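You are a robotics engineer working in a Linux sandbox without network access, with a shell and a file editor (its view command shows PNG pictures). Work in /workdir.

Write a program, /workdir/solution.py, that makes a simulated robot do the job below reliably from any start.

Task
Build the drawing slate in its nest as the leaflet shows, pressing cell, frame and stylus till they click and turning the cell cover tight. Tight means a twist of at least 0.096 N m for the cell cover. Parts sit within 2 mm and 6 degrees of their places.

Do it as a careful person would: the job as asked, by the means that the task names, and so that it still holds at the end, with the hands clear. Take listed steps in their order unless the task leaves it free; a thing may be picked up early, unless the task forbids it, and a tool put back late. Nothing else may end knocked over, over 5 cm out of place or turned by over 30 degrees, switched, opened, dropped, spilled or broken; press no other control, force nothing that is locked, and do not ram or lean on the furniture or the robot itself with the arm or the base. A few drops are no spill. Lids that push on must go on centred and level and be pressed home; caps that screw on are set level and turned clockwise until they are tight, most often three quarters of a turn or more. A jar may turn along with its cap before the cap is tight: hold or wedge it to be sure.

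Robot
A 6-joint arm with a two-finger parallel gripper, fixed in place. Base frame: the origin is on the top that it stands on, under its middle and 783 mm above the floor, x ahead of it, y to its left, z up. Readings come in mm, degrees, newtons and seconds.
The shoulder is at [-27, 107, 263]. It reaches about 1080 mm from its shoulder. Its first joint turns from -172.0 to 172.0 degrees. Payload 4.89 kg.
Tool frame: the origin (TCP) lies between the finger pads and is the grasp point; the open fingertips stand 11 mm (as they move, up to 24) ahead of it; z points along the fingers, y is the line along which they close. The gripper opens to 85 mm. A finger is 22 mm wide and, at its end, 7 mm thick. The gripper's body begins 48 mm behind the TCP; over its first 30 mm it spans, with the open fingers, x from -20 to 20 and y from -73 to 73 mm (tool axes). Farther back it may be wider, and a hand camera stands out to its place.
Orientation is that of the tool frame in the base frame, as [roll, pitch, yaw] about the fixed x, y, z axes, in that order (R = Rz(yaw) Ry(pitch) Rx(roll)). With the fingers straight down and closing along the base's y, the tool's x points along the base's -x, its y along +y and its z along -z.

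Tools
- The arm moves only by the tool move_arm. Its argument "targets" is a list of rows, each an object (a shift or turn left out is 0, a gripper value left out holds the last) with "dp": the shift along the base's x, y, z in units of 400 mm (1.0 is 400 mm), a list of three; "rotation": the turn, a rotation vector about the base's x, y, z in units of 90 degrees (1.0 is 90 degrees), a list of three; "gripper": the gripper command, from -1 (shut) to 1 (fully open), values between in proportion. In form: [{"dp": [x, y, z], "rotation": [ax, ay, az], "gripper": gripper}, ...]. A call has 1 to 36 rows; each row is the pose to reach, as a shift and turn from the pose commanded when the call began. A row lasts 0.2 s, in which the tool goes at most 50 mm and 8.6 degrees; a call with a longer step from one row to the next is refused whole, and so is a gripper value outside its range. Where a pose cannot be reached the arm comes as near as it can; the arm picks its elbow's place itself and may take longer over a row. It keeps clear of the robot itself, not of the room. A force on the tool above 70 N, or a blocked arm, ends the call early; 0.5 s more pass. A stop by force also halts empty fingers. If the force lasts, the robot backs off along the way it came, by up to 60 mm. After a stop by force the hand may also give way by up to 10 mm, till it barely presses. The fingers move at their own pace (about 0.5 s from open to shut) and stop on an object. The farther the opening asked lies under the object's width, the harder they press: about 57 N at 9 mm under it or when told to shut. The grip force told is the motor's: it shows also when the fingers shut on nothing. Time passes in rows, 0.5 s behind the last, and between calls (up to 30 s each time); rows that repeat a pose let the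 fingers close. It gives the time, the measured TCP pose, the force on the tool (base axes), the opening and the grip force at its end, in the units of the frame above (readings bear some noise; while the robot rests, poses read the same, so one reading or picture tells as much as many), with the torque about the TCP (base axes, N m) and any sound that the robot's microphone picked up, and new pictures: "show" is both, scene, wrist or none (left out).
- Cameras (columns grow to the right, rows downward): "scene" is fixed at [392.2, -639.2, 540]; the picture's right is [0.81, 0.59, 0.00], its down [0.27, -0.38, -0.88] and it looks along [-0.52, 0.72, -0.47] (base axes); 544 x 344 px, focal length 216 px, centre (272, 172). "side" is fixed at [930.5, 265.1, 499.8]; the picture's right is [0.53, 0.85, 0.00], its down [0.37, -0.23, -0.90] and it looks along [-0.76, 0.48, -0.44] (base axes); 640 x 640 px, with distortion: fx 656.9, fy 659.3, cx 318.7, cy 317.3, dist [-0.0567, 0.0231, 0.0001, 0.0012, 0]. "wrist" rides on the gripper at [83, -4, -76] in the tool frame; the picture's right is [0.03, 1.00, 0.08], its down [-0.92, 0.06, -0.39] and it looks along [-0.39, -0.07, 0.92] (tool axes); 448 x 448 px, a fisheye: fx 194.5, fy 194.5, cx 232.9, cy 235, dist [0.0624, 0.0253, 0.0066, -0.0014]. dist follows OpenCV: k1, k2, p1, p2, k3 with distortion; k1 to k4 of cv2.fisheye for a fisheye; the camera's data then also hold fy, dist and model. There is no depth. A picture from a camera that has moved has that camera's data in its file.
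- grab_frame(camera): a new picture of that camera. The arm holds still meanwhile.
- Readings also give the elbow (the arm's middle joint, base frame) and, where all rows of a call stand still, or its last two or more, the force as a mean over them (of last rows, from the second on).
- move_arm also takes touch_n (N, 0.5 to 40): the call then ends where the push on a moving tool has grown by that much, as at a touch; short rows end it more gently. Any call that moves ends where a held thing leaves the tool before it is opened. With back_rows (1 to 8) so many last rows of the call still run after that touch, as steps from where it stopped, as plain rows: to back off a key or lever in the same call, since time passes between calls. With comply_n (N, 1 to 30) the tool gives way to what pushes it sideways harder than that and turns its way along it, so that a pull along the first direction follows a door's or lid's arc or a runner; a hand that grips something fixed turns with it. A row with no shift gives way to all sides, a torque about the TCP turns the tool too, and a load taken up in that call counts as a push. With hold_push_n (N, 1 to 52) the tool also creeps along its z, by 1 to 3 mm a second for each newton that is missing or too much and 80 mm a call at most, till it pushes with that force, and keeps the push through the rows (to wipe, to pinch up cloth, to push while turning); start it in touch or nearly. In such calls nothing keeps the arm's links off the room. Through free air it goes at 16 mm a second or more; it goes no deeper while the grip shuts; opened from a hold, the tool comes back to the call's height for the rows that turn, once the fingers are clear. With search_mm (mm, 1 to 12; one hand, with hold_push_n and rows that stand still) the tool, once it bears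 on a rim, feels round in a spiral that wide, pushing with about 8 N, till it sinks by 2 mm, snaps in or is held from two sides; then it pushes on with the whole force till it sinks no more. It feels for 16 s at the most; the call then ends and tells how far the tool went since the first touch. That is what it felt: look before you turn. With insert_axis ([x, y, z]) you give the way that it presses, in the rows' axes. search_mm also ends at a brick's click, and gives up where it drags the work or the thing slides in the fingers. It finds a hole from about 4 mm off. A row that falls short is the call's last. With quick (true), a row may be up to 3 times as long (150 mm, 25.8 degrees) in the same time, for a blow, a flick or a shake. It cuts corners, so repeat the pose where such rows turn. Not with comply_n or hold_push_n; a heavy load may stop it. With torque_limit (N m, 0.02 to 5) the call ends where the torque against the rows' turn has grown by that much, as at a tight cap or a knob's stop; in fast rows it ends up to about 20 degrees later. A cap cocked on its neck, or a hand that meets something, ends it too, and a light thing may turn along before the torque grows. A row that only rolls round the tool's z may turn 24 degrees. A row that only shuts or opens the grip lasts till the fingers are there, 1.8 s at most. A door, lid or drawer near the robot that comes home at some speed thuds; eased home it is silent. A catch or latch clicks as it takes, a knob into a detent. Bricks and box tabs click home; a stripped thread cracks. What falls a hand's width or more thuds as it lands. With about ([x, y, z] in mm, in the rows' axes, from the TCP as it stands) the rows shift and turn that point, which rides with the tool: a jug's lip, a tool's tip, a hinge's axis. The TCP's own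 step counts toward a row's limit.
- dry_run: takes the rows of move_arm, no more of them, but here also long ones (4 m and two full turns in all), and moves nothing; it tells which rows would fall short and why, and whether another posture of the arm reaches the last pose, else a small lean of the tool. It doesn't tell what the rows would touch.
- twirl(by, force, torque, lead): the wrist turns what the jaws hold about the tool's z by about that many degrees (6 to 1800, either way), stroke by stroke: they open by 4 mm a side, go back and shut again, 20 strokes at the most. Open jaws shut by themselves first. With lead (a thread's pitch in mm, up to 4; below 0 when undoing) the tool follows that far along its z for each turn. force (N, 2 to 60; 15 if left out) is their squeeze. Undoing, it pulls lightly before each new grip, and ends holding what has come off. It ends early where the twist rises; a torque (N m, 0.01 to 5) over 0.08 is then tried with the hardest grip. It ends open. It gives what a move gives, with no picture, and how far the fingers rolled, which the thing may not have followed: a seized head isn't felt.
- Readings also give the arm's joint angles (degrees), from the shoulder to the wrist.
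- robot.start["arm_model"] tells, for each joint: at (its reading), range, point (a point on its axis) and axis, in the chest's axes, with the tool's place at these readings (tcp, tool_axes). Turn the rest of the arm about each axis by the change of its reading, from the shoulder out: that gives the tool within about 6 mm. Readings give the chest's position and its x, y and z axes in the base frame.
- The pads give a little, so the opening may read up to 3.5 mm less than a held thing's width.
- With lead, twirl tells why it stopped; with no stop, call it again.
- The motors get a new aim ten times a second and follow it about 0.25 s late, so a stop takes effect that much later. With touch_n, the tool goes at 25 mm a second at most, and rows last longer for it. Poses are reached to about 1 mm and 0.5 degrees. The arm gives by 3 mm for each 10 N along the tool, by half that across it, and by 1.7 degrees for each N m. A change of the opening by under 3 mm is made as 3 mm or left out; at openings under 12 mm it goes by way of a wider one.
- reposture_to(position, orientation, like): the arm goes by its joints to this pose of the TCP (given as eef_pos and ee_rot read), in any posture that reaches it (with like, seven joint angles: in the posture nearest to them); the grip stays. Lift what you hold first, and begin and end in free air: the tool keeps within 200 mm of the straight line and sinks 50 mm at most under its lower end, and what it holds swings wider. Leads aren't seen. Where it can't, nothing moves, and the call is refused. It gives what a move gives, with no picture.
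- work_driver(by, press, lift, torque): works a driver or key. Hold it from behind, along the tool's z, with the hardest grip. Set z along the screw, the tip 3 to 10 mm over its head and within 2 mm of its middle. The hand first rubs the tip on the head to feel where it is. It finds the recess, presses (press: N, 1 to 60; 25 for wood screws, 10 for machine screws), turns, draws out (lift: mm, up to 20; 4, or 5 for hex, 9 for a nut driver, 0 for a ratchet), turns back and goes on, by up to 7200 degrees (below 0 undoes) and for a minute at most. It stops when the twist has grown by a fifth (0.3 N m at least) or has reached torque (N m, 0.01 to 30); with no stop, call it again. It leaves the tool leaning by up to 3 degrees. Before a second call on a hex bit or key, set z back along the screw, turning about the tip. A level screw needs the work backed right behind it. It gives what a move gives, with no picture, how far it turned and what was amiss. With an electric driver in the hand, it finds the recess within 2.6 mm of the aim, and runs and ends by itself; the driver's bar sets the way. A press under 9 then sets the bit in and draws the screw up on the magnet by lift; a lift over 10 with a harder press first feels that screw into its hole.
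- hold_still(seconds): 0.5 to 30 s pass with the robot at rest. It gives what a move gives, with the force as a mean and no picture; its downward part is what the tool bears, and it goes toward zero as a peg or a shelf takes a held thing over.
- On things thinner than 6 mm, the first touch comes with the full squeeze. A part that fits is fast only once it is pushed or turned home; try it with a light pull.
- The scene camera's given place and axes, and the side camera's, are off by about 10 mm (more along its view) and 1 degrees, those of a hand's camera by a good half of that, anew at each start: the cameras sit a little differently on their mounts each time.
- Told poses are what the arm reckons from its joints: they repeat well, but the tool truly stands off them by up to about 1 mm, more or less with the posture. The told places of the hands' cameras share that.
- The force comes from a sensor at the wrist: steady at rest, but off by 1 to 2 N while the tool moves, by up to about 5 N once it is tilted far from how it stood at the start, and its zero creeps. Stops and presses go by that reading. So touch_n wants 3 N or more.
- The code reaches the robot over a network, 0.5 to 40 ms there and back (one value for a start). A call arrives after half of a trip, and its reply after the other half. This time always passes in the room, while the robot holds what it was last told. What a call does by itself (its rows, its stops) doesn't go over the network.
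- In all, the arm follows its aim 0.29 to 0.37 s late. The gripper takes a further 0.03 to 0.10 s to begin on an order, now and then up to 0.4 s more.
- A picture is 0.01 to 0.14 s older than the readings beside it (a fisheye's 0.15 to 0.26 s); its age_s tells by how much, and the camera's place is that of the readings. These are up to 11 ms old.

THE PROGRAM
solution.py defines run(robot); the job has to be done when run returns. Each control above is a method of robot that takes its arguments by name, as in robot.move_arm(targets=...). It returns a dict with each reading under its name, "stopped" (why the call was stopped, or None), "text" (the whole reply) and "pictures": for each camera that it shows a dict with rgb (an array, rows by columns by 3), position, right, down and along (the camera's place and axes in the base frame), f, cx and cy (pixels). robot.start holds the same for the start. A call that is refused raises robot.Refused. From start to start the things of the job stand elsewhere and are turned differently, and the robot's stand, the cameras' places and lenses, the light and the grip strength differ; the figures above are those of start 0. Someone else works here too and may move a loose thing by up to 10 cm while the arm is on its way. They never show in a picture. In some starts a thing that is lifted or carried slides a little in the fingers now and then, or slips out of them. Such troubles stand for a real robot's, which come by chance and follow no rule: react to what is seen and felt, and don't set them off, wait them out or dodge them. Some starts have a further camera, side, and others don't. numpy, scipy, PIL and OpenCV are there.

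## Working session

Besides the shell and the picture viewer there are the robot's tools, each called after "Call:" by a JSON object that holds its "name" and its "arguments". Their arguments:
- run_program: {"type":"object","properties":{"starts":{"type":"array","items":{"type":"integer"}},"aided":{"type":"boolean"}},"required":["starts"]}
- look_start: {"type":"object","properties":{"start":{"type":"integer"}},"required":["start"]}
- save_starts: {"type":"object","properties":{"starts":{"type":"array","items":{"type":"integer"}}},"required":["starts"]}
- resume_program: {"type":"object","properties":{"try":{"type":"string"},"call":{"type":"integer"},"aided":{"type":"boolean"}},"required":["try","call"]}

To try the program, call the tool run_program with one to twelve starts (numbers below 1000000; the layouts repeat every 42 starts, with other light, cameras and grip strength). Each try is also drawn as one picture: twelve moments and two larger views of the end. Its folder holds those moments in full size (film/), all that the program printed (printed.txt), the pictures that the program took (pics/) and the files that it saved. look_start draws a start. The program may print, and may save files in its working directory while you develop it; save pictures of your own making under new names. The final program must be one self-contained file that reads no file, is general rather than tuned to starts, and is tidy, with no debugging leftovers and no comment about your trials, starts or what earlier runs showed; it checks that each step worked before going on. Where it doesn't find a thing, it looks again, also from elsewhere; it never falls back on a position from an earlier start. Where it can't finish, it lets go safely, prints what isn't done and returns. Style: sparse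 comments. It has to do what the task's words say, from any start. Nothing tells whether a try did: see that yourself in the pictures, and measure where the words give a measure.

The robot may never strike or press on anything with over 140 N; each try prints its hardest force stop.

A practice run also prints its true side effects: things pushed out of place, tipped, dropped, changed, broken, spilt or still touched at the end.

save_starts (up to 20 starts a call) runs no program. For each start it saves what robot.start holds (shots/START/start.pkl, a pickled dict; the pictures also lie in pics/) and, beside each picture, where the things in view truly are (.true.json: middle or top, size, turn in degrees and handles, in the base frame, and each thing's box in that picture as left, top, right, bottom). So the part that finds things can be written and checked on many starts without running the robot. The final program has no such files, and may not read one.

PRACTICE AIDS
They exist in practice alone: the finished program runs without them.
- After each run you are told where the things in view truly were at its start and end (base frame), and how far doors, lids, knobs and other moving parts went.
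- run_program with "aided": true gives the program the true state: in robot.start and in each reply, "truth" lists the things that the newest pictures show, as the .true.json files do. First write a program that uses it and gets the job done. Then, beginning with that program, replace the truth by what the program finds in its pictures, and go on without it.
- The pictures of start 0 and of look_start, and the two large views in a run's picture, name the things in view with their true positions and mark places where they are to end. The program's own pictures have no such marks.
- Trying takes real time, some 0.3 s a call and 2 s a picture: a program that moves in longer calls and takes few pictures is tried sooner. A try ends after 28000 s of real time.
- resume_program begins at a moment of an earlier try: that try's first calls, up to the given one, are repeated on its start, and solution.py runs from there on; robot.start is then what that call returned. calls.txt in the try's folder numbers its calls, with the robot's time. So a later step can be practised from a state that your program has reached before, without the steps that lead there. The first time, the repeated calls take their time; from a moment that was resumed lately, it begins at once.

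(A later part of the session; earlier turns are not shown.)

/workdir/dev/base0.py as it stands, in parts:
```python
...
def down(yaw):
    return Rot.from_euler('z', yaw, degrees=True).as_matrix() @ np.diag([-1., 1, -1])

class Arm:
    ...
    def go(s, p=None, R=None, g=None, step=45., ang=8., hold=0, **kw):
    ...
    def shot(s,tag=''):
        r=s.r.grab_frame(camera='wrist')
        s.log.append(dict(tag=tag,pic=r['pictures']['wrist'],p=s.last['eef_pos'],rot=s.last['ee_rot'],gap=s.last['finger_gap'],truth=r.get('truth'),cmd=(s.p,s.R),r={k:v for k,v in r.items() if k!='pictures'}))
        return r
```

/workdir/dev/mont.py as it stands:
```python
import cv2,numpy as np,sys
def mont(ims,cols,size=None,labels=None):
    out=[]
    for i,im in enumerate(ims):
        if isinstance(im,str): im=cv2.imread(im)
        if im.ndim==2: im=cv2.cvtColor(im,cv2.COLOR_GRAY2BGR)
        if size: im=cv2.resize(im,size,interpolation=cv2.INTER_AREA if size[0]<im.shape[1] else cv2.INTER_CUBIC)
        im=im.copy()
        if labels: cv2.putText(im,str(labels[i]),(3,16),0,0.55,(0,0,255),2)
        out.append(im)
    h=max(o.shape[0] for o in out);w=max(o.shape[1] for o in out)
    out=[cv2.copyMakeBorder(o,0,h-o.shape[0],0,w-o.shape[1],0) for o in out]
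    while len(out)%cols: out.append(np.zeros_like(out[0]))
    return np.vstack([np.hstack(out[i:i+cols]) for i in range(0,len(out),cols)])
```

View /workdir/v/m.png

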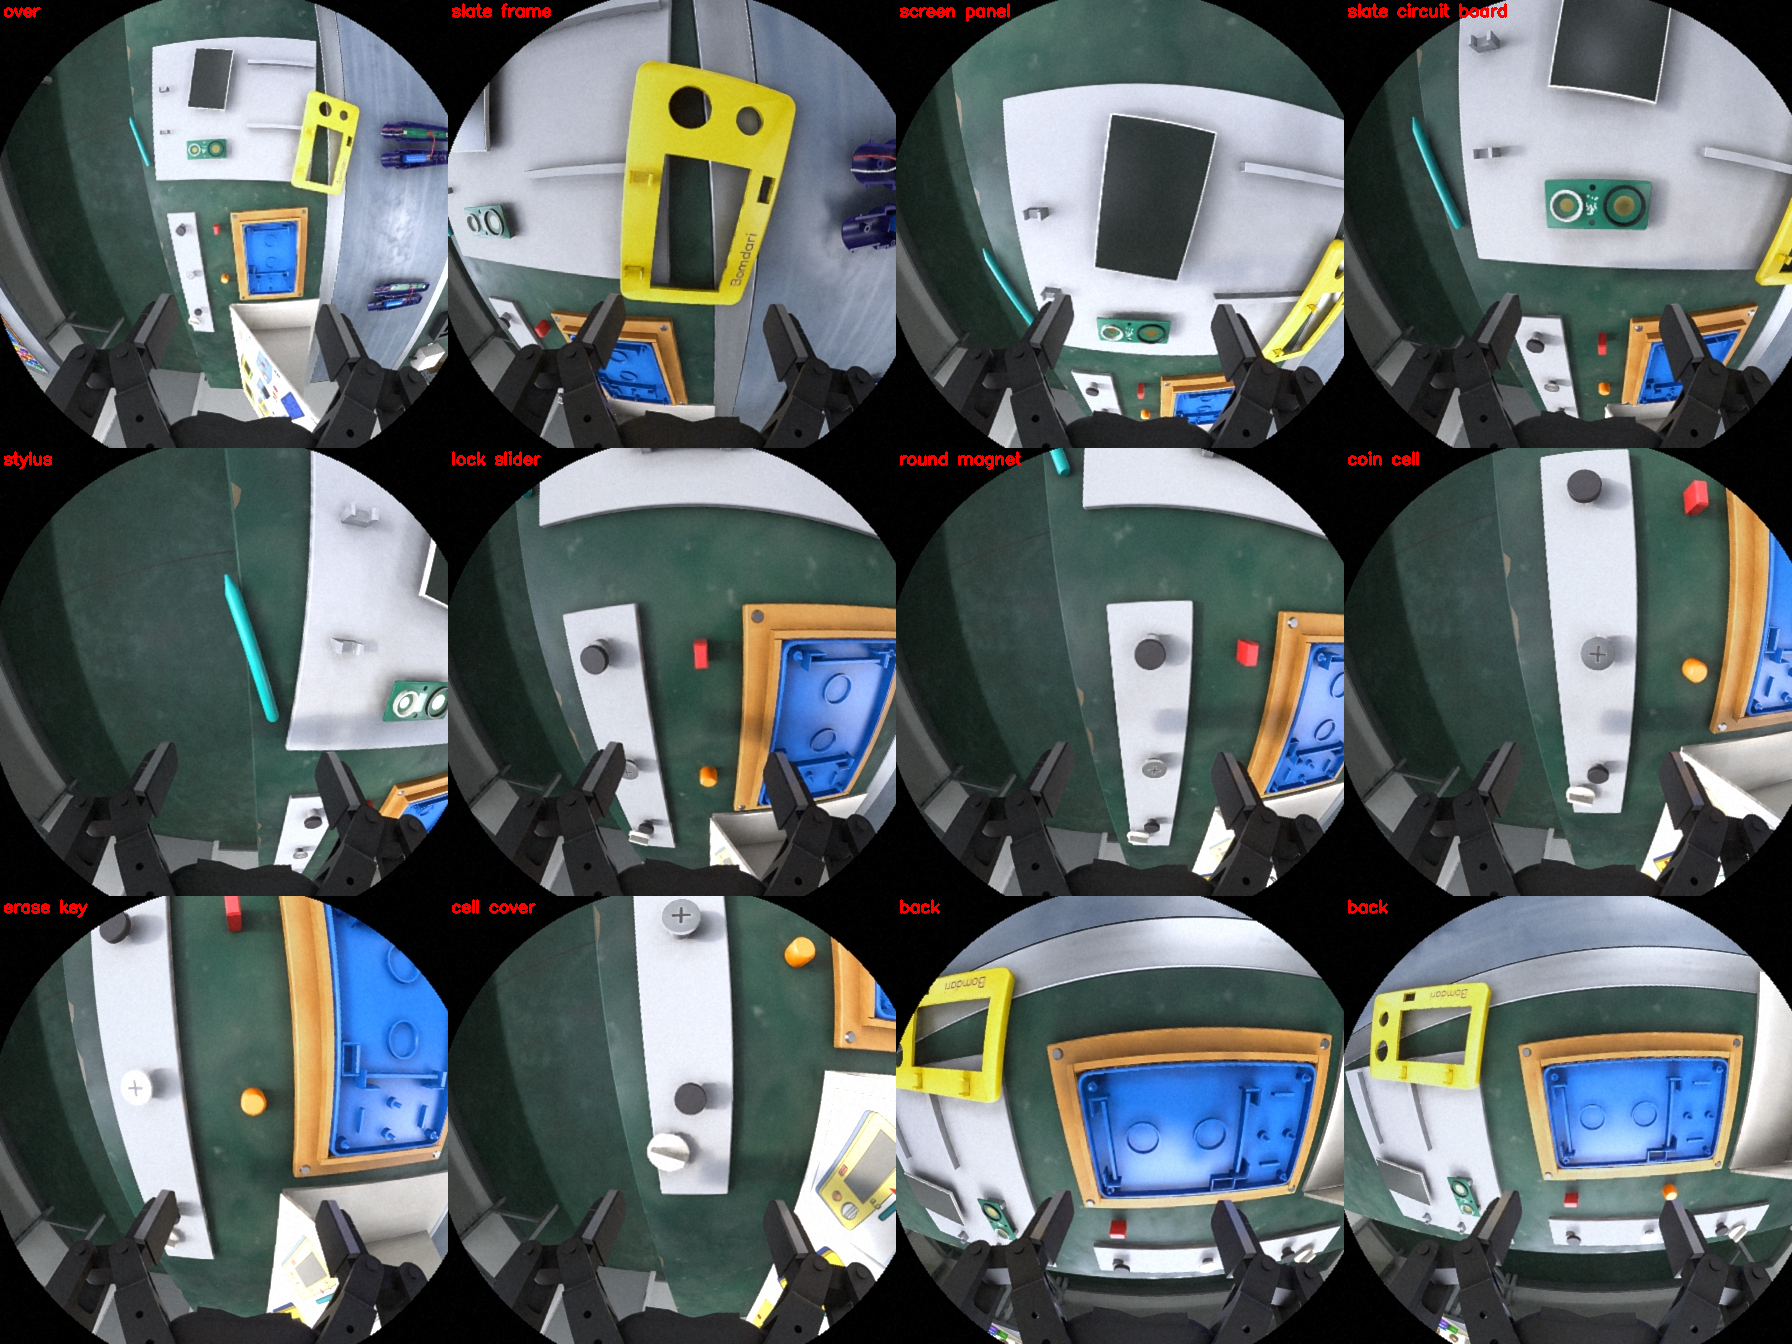

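```bash
cd /workdir; cat > dev/leaf.py <<'E'
import cv2,numpy as np,sys,os
sys.path.insert(0,'dev')
from mont import *
# rectify the leaflet of start 8 by hand, register others to it
im=cv2.imread('shots/11/pics/000_side.png')
src=np.float32([[815-480,1148-960],[955-480,1181-960],[893-480,1317-960],[769-480,1266-960]])*640/480
W,H=1400,1000
dst=np.float32([[0,0],[W,0],[W,H],[0,H]])
ref=cv2.warpPerspective(im,cv2.getPerspectiveTransform(src,dst),(W,H),flags=cv2.INTER_CUBIC)
sift=cv2.SIFT_create()
H0=cv2.getPerspectiveTransform(src,dst)
up=lambda x:cv2.resize(x,None,fx=2,fy=2,interpolation=cv2.INTER_CUBIC)
m=np.zeros((1280,1280),np.uint8);cv2.fillPoly(m,[np.int32(src*2)],255)
k0,d0=sift.detectAndCompute(up(im),m)
outs=[];labs=[]
for s in sorted(int(x) for x in os.listdir('shots')):
    x=cv2.imread(f'shots/{s}/pics/000_side.png')
    k,d=sift.detectAndCompute(up(x),None)
    ms=[a for a,b in cv2.BFMatcher().knnMatch(d0,d,k=2) if a.distance<0.75*b.distance]
    if len(ms)<15: continue
    Hh,inl=cv2.findHomography(np.float32([k[a.trainIdx].pt for a in ms])/2,np.float32([k0[a.queryIdx].pt for a in ms])/2,cv2.RANSAC,1.5)
    if inl.sum()<20: continue
    o=cv2.warpPerspective(x,H0@Hh,(W,H),flags=cv2.INTER_CUBIC)
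    c=cv2.perspectiveTransform(dst[None],np.linalg.inv(H0@Hh))[0]
    print(s,inl.sum(),int(cv2.contourArea(c)),end='; ')
    outs.append(o);labs.append(s);cv2.imwrite(f'v/leaf{s}.png',o)
cv2.imwrite('v/m.png',mont(outs,6,(322,230),labs))
E
python3 dev/leaf.py
```

```text
0 117 26205; 1 189 58617; 2 198 65203; 3 52 24966; 4 187 62623; 5 206 68870; 6 121 21979; 7 104 88118; 8 161 48526; 9 74 19217; 10 125 75495; 11 892 33834; 12 210 40805; 13 183 69883; 14 206 37419; 15 231 50421; 16 198 45989; 17 85 18083; 18 29 16039; 19 142 47257; 20 85 16294; 21 45 16348; 22 35 15493; 23 116 19338; 24 156 74247; 25 222 58511; 26 154 43331; 27 206 30283; 28 164 82970; 29 116 70570; 30 148 52461; 31 135 87129; 33 206 51554; 34 269 50454; 35 87 15381; 36 153 66625; 37 85 27154; 38 196 50897; 39 190 67745; 40 192 53322; 41 157 51862; 42 133 27517; 43 249 48246; 84 215 49070; 85 288 49953; 
```

View /workdir/v/m.png

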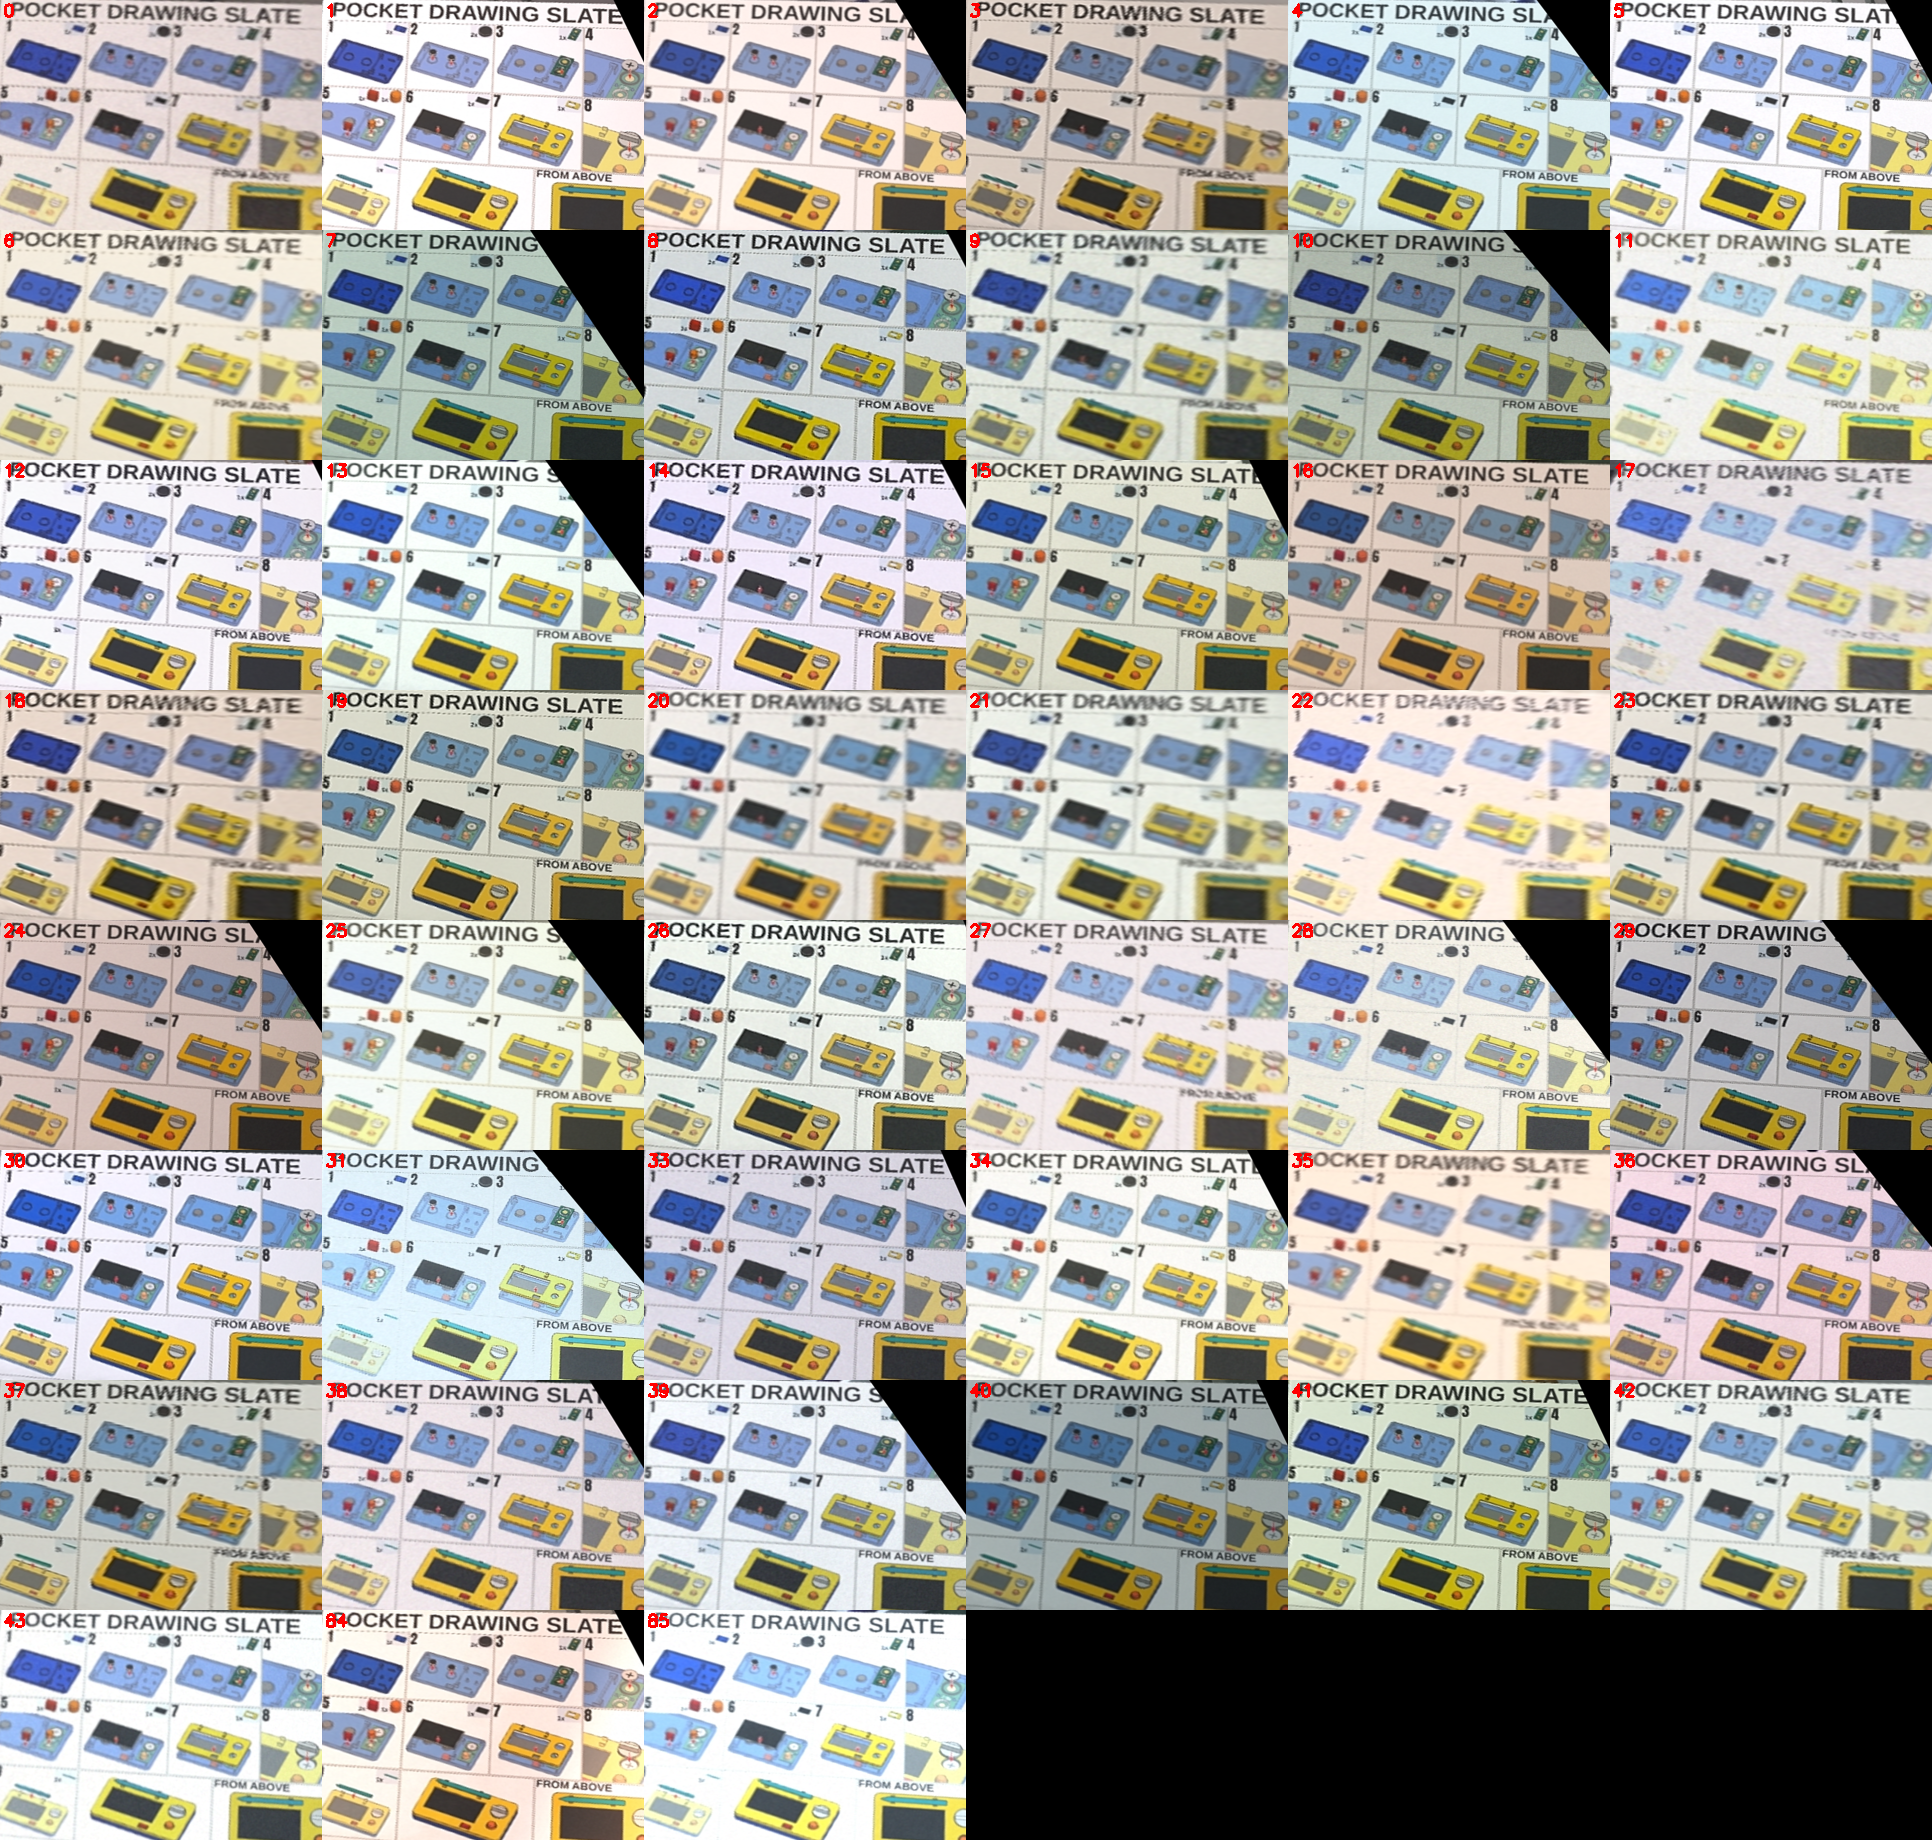

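```bash
cd /workdir; cat > dev/cam0.py <<'E'
import numpy as np, cv2
class Cam:
    def __init__(s,pic):
        s.pic=pic; s.rgb=pic['rgb']; s.c=np.array(pic['position'],float)
        A=np.array([pic['right'],pic['down'],pic['along']],float).T
        u,_,v=np.linalg.svd(A); s.A=u@v
        s.f=np.array([pic['f'],pic.get('fy',pic['f'])]); s.pp=np.array([pic['cx'],pic['cy']]); s.k=np.array(pic.get('dist',[0]*5),float); s.fish=pic.get('model')=='fisheye'
    def proj(s,P):
        Q=(np.asarray(P,float)-s.c)@s.A
        if s.fish:
            r=np.hypot(Q[...,0],Q[...,1])+1e-12; t=np.arctan2(r,Q[...,2]); t2=t*t; k=s.k
            d=t*(1+t2*(k[0]+t2*(k[1]+t2*(k[2]+t2*k[3]))))
            return Q[...,:2]*(d/r)[...,None]*s.f+s.pp
        x=Q[...,:2]/Q[...,2:]; r2=(x*x).sum(-1,keepdims=True)
        return x*(1+s.k[0]*r2+s.k[1]*r2*r2)*s.f+s.pp
    def ray(s,uv):
        x=(np.asarray(uv,float)-s.pp)/s.f
        if s.fish:
            d=np.linalg.norm(x,axis=-1)+1e-12; t=d.copy(); k=s.k
            for _ in range(20):
                t2=t*t; t=d/(1+t2*(k[0]+t2*(k[1]+t2*(k[2]+t2*k[3]))))
            v=np.concatenate([x*(np.sin(t)/d)[...,None],np.cos(t)[...,None]],-1)
        else:
            y=x.copy()
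            for _ in range(10):
                r2=(y*y).sum(-1,keepdims=True); y=x/(1+s.k[0]*r2+s.k[1]*r2*r2)
            v=np.concatenate([y,np.ones_like(y[...,:1])],-1); v/=np.linalg.norm(v,axis=-1,keepdims=True)
        return v@s.A.T
    def onz(s,uv,z):
        r=s.ray(uv); return s.c+r*((z-s.c[2])/r[...,2])[...,None]
    def ortho(s,o,ex,ey,w,h,res):
        X,Y=np.meshgrid((np.arange(int(w/res))+.5)*res-w/2,h/2-(np.arange(int(h/res))+.5)*res)
        P=np.array(o,float)+X[...,None]*np.array(ex)+Y[...,None]*np.array(ey)
        uv=s.proj(P).astype(np.float32)
        return cv2.remap(s.rgb,uv[...,0],uv[...,1],cv2.INTER_CUBIC)
    def aim(s,P,size,n=400):
        d=np.array(P,float)-s.c; d/=np.linalg.norm(d); ex=np.cross(s.A[:,1],d); ex/=np.linalg.norm(ex); ey=np.cross(ex,d)
        return s.ortho(P,ex,ey,size,size,size/n)
E
python3 -c "
import sys;sys.path.insert(0,'dev')
from cam0 import *
import pickle
d=pickle.load(open('shots/0/start.pkl','rb'))
c=Cam(d['pictures']['side']);print(c.onz([[371,350],[540,292],[302,320]],-3))
L=pickle.load(open('runs/005_start0/log.pkl','rb'))
w=Cam(L[0]['pic']);print(w.onz([[230,305],[318,300]],-3))
for z in (160,180,200,220,240):print(z,c.onz([[320,171],[492,141]],z))
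"
```

```text
[[ 203.14071015  817.66903717   -3.        ]
 [ 190.74306487 1224.23556314   -3.        ]
 [  53.63990938  779.65161376   -3.        ]]
[[228.8104571  831.337337    -3.        ]
 [ 30.03617899 804.87954378  -3.        ]]
160 [[-263.83974731 1015.57936101  160.        ]
 [-308.1365452  1578.79630981  160.        ]]
180 [[-193.54311709  971.40753282  180.        ]
 [-235.23268733 1501.47457292  180.        ]]
200 [[-123.24648688  927.23570463  200.        ]
 [-162.32882946 1424.15283603  200.        ]]
220 [[ -52.94985667  883.06387643  220.        ]
 [ -89.42497159 1346.83109913  220.        ]]
240 [[  17.34677354  838.89204824  240.        ]
 [ -16.52111372 1269.50936224  240.        ]]
```

```bash
cd /workdir; cat > dev/leaf2.py <<'E'
import cv2,numpy as np,sys,os,pickle
def load(s):
    p=pickle.load(open(f'shots/{s}/start.pkl','rb'))['pictures']['side']
    x=p['rgb'][:,:,::-1]
    K=np.array([[p['f'],0,p['cx']],[0,p['fy'],p['cy']],[0,0,1]]);K2=K.copy();K2[:2]*=3
    m=cv2.initUndistortRectifyMap(K,np.array(p['dist']),None,K2,(1920,1920),cv2.CV_32FC1)
    return cv2.remap(x,*m,cv2.INTER_LANCZOS4)
im=load(11)
src=np.float32([[335,188],[478,221],[413,385],[289,306]])*640/480*3
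W,H=1700,1250
dst=np.float32([[30,20],[W-130,20],[W-130,H-60],[30,H-60]])
H0=cv2.getPerspectiveTransform(src,dst)
sift=cv2.SIFT_create()
m=np.zeros((1920,1920),np.uint8);cv2.fillPoly(m,[np.int32(src)],255)
k0,d0=sift.detectAndCompute(im,m)
acc=np.zeros((H,W,3));wt=np.zeros((H,W,1))
for s in [1,2,4,5,7,8,10,12,15,16,19,24,25,26,29,30,33,36,38,39,40,41,84,11,14,27]:
    x=load(s)
    k,d=sift.detectAndCompute(x,None)
    ms=[a for a,b in cv2.BFMatcher().knnMatch(d0,d,k=2) if a.distance<0.75*b.distance]
    Hh,inl=cv2.findHomography(np.float32([k[a.trainIdx].pt for a in ms]),np.float32([k0[a.queryIdx].pt for a in ms]),cv2.RANSAC,2)
    o=cv2.warpPerspective(x,H0@Hh,(W,H),flags=cv2.INTER_CUBIC).astype(float)
    v=cv2.erode((o.sum(2)>5).astype(np.uint8),np.ones((15,15)))[...,None]
    o=o/np.percentile(o[100:1100,100:1100].reshape(-1,3),75,axis=0)*235
    w=0.2 if s in (11,14,27) else 1
    acc+=o*v*w;wt+=v*w
o=acc/(wt+1e-6)
e=o.copy()+1
for i in range(25):
    e=e*cv2.GaussianBlur((o+1)/(cv2.GaussianBlur(e,(0,0),3.5)+1e-3),(0,0),3.5)
cv2.imwrite('v/m.png',np.clip(e,0,255).astype(np.uint8))
E
python3 dev/leaf2.py; rm v/leaf*.png
```

```text
(no output)
```

View /workdir/v/m.png

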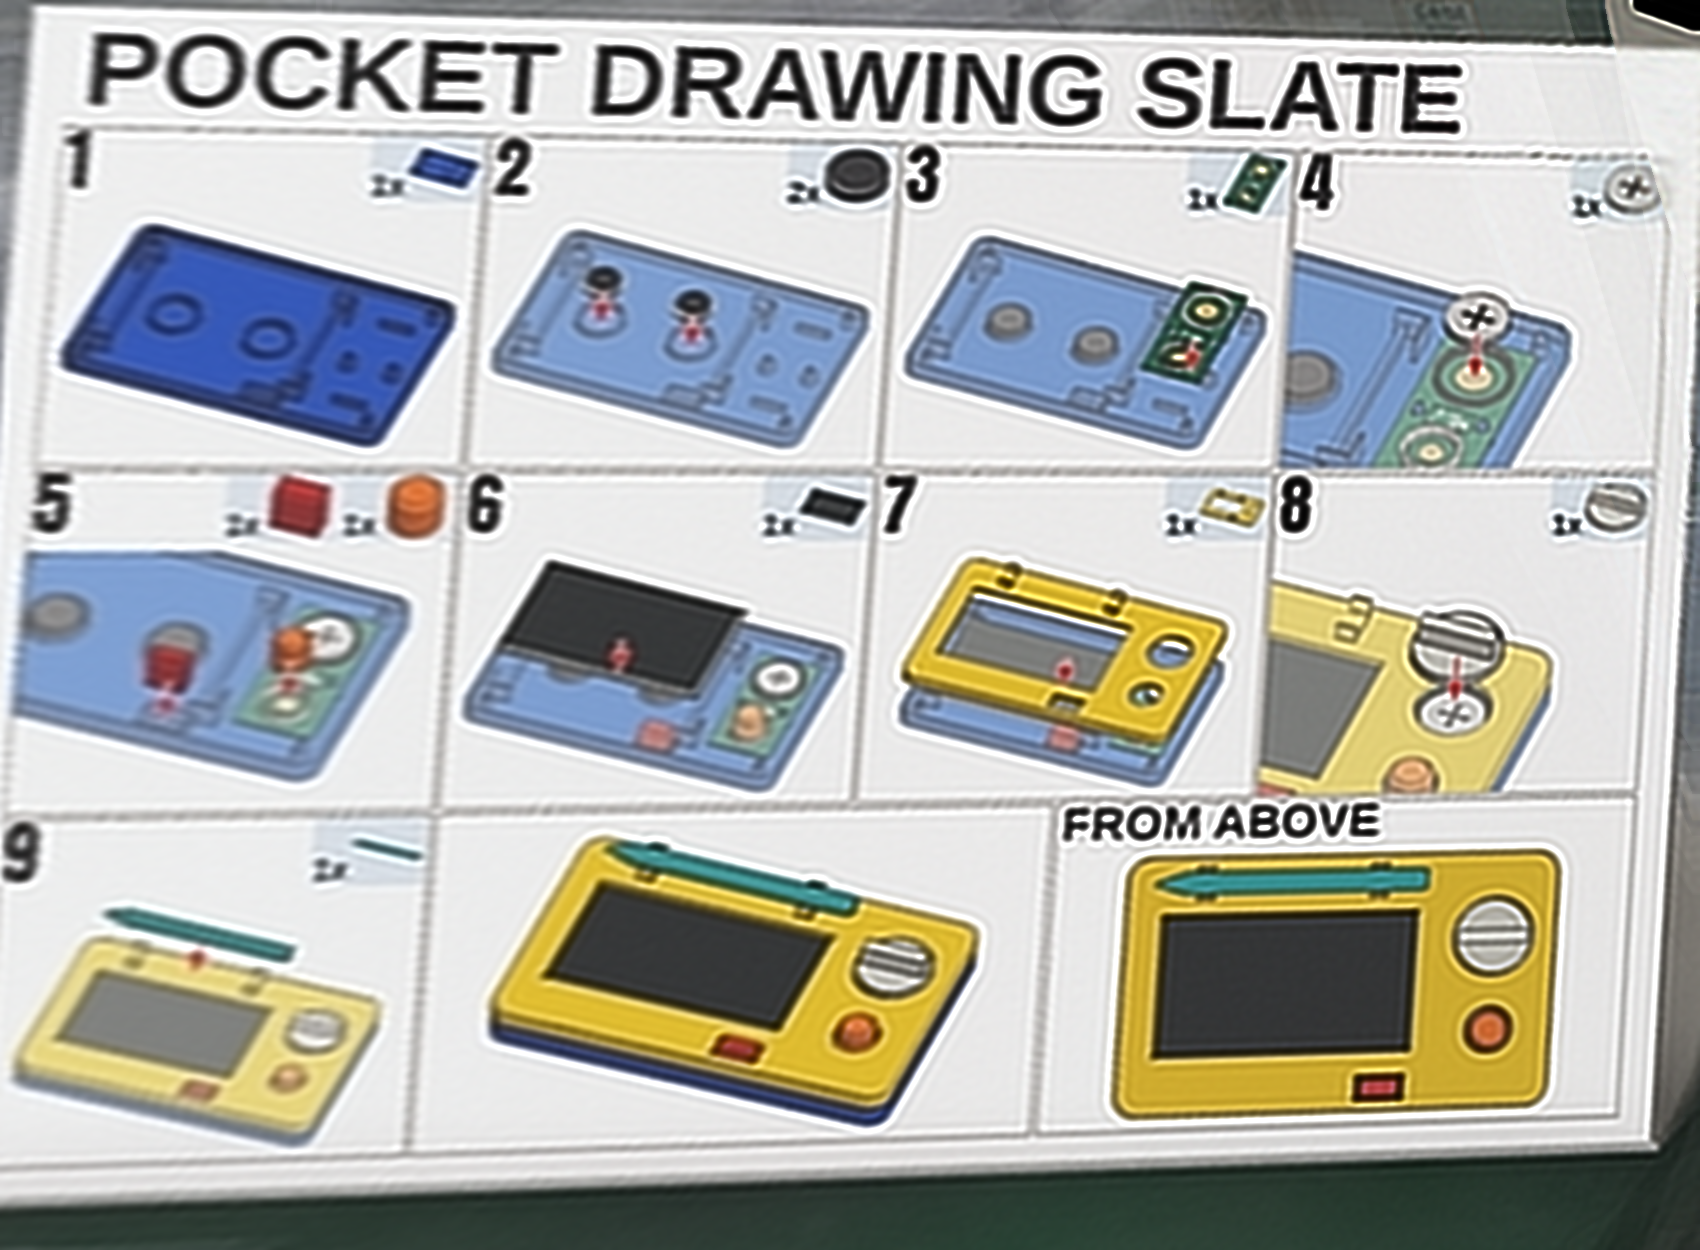

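```bash
cd /workdir; cat dev/base0.py > solution.py; cat >> solution.py <<'E'
def run(robot):
    a=Arm(robot)
    T={}
    for t in robot.start['truth']:
        T.setdefault(t['name'],t)
    w=robot.start['pictures']['wrist']
    ct=a.R.T@(w['position']-a.p)
    def look(c,tag,yaw,tilt,zt,off):
        # camera 'off' degrees from vertical above c, tcp at height zt
        R=down(yaw)@Rot.from_euler('y',-tilt,degrees=True).as_matrix()
        co=R@ct
        h=zt+co[2]-c[2]
        cp=np.array(c,float)+np.array([0,0,h])+down(yaw)[:,0]*h*np.tan(np.radians(off))
        p=cp-co
        a.go([a.p[0],a.p[1],max(a.p[2],70)]); a.go([p[0],p[1],max(p[2],70)],R); r=a.go(p,R,hold=1)
        a.shot(tag)
    b=np.array([155,695,8.]); ex=np.array([np.cos(np.radians(97)),np.sin(np.radians(97)),0])
    a.go([250,550,150],down(0))
    for yaw in (7,52,97,142,187):
        look(b-10*ex,'back',yaw,0,70,15)
    for yaw in (187,142,97,52,7):
        for d in (-50,-10,35):
            if yaw in (97,142,52) and d>0: 
                look(b+20*ex,'back',yaw,20,45,10);continue
            look(b+d*ex,'back',yaw,20,45,35)
    for n,c in [('slider',T['lock slider']['centre']),('magnet',T['round magnet']['centre']),('cell',T['coin cell']['centre']),('key',T['erase key']['centre']),('cover',T['cell cover']['centre']),('board',T['slate circuit board']['centre']),('screen',T['screen panel']['centre']),('stylus',T['stylus']['centre']),('frame',T['slate frame']['centre'])]:
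        z=48 if n=='frame' else 38
        for yaw,tilt,off in ((0,22,50),(60,22,50),(90,15,0),(150,22,50)):
            if n=='cover': yaw={0:-30,60:0,90:0,150:170}[yaw]
            if n=='key' and yaw in(60,90): yaw=30
            look(c,n,yaw,tilt,z,off)
    pickle.dump(a.log,open('log.pkl','wb'))
E
```

```text
(no output)
```

Call:
{"name": "run_program", "arguments": {"starts": [0], "aided": true}}

```text
start 0: the program ran to its end; ended at 236 s after 225 calls; force stops 0; side effects: none; picture: runs/006_start0/film.png
truly, at the start (base frame, mm): round magnet middle [321.0, 643.0, 13.0], turned -79.0 degrees; round magnet middle [302.0, 838.0, 13.0], turned -101.0 degrees; slate circuit board middle [272.0, 504.0, 13.0], turned 92.0 degrees; erase key middle [242.0, 746.0, 3.0], turned -138.0 degrees; lock slider middle [256.0, 639.0, 6.0], turned 97.0 degrees; screen panel middle [267.0, 394.0, 13.0], turned -97.0 degrees; coin cell middle [310.0, 737.0, 12.0], turned -89.0 degrees; slate frame middle [83.0, 487.0, 11.0], turned -97.0 degrees; cell cover middle [315.0, 877.0, 10.0], turned -15.0 degrees; stylus middle [394.0, 484.0, 1.0], turned 111.0 degrees; slate parts board middle [235.0, 437.0, 6.0], turned 91.0 degrees
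truly, at the end (base frame, mm): round magnet middle [321.0, 643.0, 13.0], turned -79.0 degrees; round magnet middle [302.0, 838.0, 13.0], turned -101.0 degrees; slate circuit board middle [272.0, 504.0, 13.0], turned 92.0 degrees; erase key middle [253.0, 816.0, 3.0], turned -140.0 degrees; lock slider middle [256.0, 639.0, 6.0], turned 97.0 degrees; screen panel middle [267.0, 394.0, 13.0], turned -97.0 degrees; coin cell middle [310.0, 737.0, 12.0], turned -89.0 degrees; slate frame middle [83.0, 487.0, 11.0], turned -97.0 degrees; cell cover middle [315.0, 877.0, 10.0], turned -15.0 degrees; stylus middle [394.0, 484.0, 1.0], turned 111.0 degrees; battery middle [-93.0, 482.0, 7.0], turned -79.0 degrees; front shell middle [-94.0, 437.0, 7.0], turned 99.0 degrees; toy handle number two middle [-104.0, 480.0, 3.0], turned -79.0 degrees; slate parts board middle [235.0, 437.0, 6.0], turned 91.0 degrees; battery lead middle [-123.0, 456.0, 13.0]; slate back middle [155.0, 695.0, 12.0], turned 97.0 degrees
```

```bash
cd /workdir; cat > dev/ba0.py <<'E'
import sys;sys.path.insert(0,'dev')
from cam0 import *
from mont import *
import pickle,copy
from scipy.spatial.transform import Rotation as Rot
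from scipy.optimize import least_squares
def corr(c,x):
    d=copy.copy(c); d.c=c.c+c.A@x[:3]; d.A=c.A@Rot.from_rotvec(np.radians(x[3:6])).as_matrix()
    if len(x)>6: d.pp=c.pp+x[6:8]; d.f=c.f*(1+x[8]/100)
    return d
def prep(im):
    g=cv2.GaussianBlur(np.log(im.astype(np.float32).mean(2)+15),(0,0),1)
    g=g-cv2.GaussianBlur(g,(0,0),8)
    return np.clip(128+g*200,0,255).astype(np.uint8)
def match(a,b,o,size=300,res=.6):
    ia,ib=[prep(c.ortho(o,[1,0,0],[0,1,0],size,size,res)) for c in(a,b)]
    n=ia.shape[0]
    W=lambda p:np.stack([o[0]+(p[...,0]+.5)*res-size/2,o[1]+size/2-(p[...,1]+.5)*res,np.full(p.shape[:-1],o[2])],-1)
    G=W(np.stack(np.meshgrid(np.arange(n),np.arange(n)),-1).astype(float))
    m=np.ones((n,n),bool)
    for c in(a,b):
        uv=c.proj(G)-c.pp; m&=(np.linalg.norm(uv,axis=-1)<190)&((uv[...,1]<45)|((abs(uv[...,0])<45)&(uv[...,1]<120)))
    p=cv2.goodFeaturesToTrack(ia,200,.03,8,mask=m.astype(np.uint8),blockSize=5)
    q,st,_=cv2.calcOpticalFlowPyrLK(ia,ib,p,None,winSize=(21,21),maxLevel=3)
    q,st,_=cv2.calcOpticalFlowPyrLK(ia,ib,p,q,winSize=(13,13),maxLevel=0,flags=cv2.OPTFLOW_USE_INITIAL_FLOW)
    ok=[]
    for u,v in zip(p[:,0],q[:,0]):
        A=cv2.getRectSubPix(ia,(13,13),tuple(map(float,u)));B=cv2.getRectSubPix(ib,(13,13),tuple(map(float,np.clip(v,0,n-1))))
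        ok.append(cv2.matchTemplate(A,B,cv2.TM_CCOEFF_NORMED)[0,0]>.85)
    ok=np.array(ok)
    return a.proj(W(p[ok,0].astype(float))),b.proj(W(q[ok,0].astype(float)))
def calib(C,pairs,o,nx=6,verbose=True):
    x=np.zeros(nx)
    for it in range(2):
        D=[corr(c,x) for c in C]
        M=[(i,j)+match(D[i],D[j],o if k is None else k) for i,j,k in pairs]
        def f(x):
            D=[corr(c,x) for c in C];r=[]
            for i,j,u,v in M:
                n=np.cross(D[i].ray(u),D[j].ray(v)); n/=np.linalg.norm(n,axis=1)[:,None]
                r.append(n@(D[j].c-D[i].c))
            return np.concatenate(r+[x[:3]/5*.3,x[3:6]/.5*.3,x[6:]*.1])
        for fs in(2,.3):
            s=least_squares(f,x,loss='cauchy',f_scale=fs); x=s.x
        if verbose: print(np.round(x,2),len(s.fun),np.median(abs(s.fun)).round(3),np.round(np.sqrt(np.diag(np.linalg.inv(s.jac.T@s.jac)))*.25,2))
    return x
if __name__=='__main__':
    L=pickle.load(open('runs/006_start0/log.pkl','rb'));C=[Cam(l['pic']) for l in L]
    print([ (i,l['tag']) for i,l in enumerate(L) if i%4==0])
    for l,c in list(zip(L,C))[:6]:
        R=Rot.from_euler('xyz',l['rot'],degrees=True).as_matrix();print(np.round(R.T@(c.c-l['p']),2),np.round(Rot.from_matrix(R.T@c.A).as_rotvec(degrees=True),2),np.round(l['p']-l['cmd'][0],1),Rot.from_matrix(R@l['cmd'][1].T).as_rotvec(degrees=True).round(2))
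    o=np.array([155,695,9.])
    calib(C,[(i,i+1,None) for i in range(4)]+[(i,i+2,None) for i in range(3)]+[(0,4,None)],o)
    P=[(i,i+1,None) for i in range(4)]+[(i,i+2,None) for i in range(3)]+[(4-k,5+3*k+j,None) for k in range(5) for j in range(3)]
    x=calib(C,P,o); np.save('dev/x0.npy',x)
    calib(C,P,o,9)
E
python3 dev/ba0.py
```

```text
[(0, 'back'), (4, 'back'), (8, 'back'), (12, 'back'), (16, 'back'), (20, 'slider'), (24, 'magnet'), (28, 'cell'), (32, 'key'), (36, 'cover'), (40, 'board'), (44, 'screen'), (48, 'stylus'), (52, 'frame')]
[ 82.52  -4.89 -76.65] [-14.61 -21.5   86.12] [-0.2 -0.2 -0.3] [ 0.11 -0.09  0.1 ]
[ 82.77  -4.63 -76.74] [-14.61 -21.44  86.12] [ 0.1  0.1 -0.4] [ 0.02 -0.14 -0.  ]
[ 82.58  -5.08 -76.58] [-14.7  -21.5   86.15] [-0.2 -0.3 -0.3] [ 0.02 -0.2  -0.1 ]
[ 82.61  -4.65 -76.64] [-14.63 -21.55  86.15] [0.  0.1 0.1] [ 0.14  0.02 -0.1 ]
[ 82.47  -4.58 -76.5 ] [-14.62 -21.51  86.09] [-0.2 -0.3  0.2] [0. 0. 0.]
[ 82.54  -4.58 -76.66] [-14.67 -21.55  86.13] [0.3 0.2 0.3] [-0.09 -0.01  0.13]
[-2.190e+00  3.941e+01  2.680e+00  1.000e-02 -6.160e+00 -2.000e-02] 590 0.1 [0.52 2.37 5.55 0.41 0.83 0.42]
[ 6.040e+00  1.610e+00  9.026e+01 -2.000e-02 -0.000e+00 -1.000e-02] 58 0.094 [ 0.95  4.45 10.38  0.42  0.41  0.42]
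[ 1.32 -1.94  5.44  0.04  0.18  0.13] 1249 0.356 [0.07 0.18 0.19 0.04 0.03 0.05]
[ 1.36 -1.74  5.2   0.08  0.16  0.11] 1123 0.331 [0.08 0.19 0.19 0.04 0.03 0.05]
[ 1.15 -0.42  8.12  0.71 -0.13  0.11 -1.09 -2.86 -1.48] 1252 0.364 [0.08 0.38 0.58 0.18 0.12 0.05 0.45 0.88 0.28]
[ 1.13 -1.15  6.5   0.42 -0.19  0.14 -1.4  -1.36 -0.71] 1079 0.329 [0.09 0.37 0.58 0.18 0.12 0.05 0.47 0.86 0.27]
```

```bash
cd /workdir; cat > /tmp/a.py <<'E'
import sys;sys.path.insert(0,'dev')
from ba0 import *
L=pickle.load(open('runs/006_start0/log.pkl','rb'));x=np.load('dev/x0.npy');C=[corr(Cam(l['pic']),x) for l in L]
ims=[]
for i0,c,s in((20,[256,639,6],36),(24,[321,643,11],40),(28,[310,737,11],40),(32,[242,746,3],36),(36,[315,877,10],50),(40,[272,504,13],75)):
    for i in range(i0,i0+4):
        if i0==32:
            k=[t for t in L[i]['truth'] if t['name']=='erase key']
            if k:c=k[0]['centre']
        ims.append(C[i].aim(c,s,240)[:,:,::-1])
cv2.imwrite('v/m.png',mont(ims,8))
a=np.radians(97);ex=[np.cos(a),np.sin(a),0];ey=[-np.sin(a),np.cos(a),0]
ims=[C[i].ortho([155,695,8],ex,ey,190,130,.2)[:,:,::-1] for i in(2,13,7,18)]
cv2.imwrite('v/m2.png',mont(ims,2))
E
python3 /tmp/a.py
```

```text
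(no output)
```

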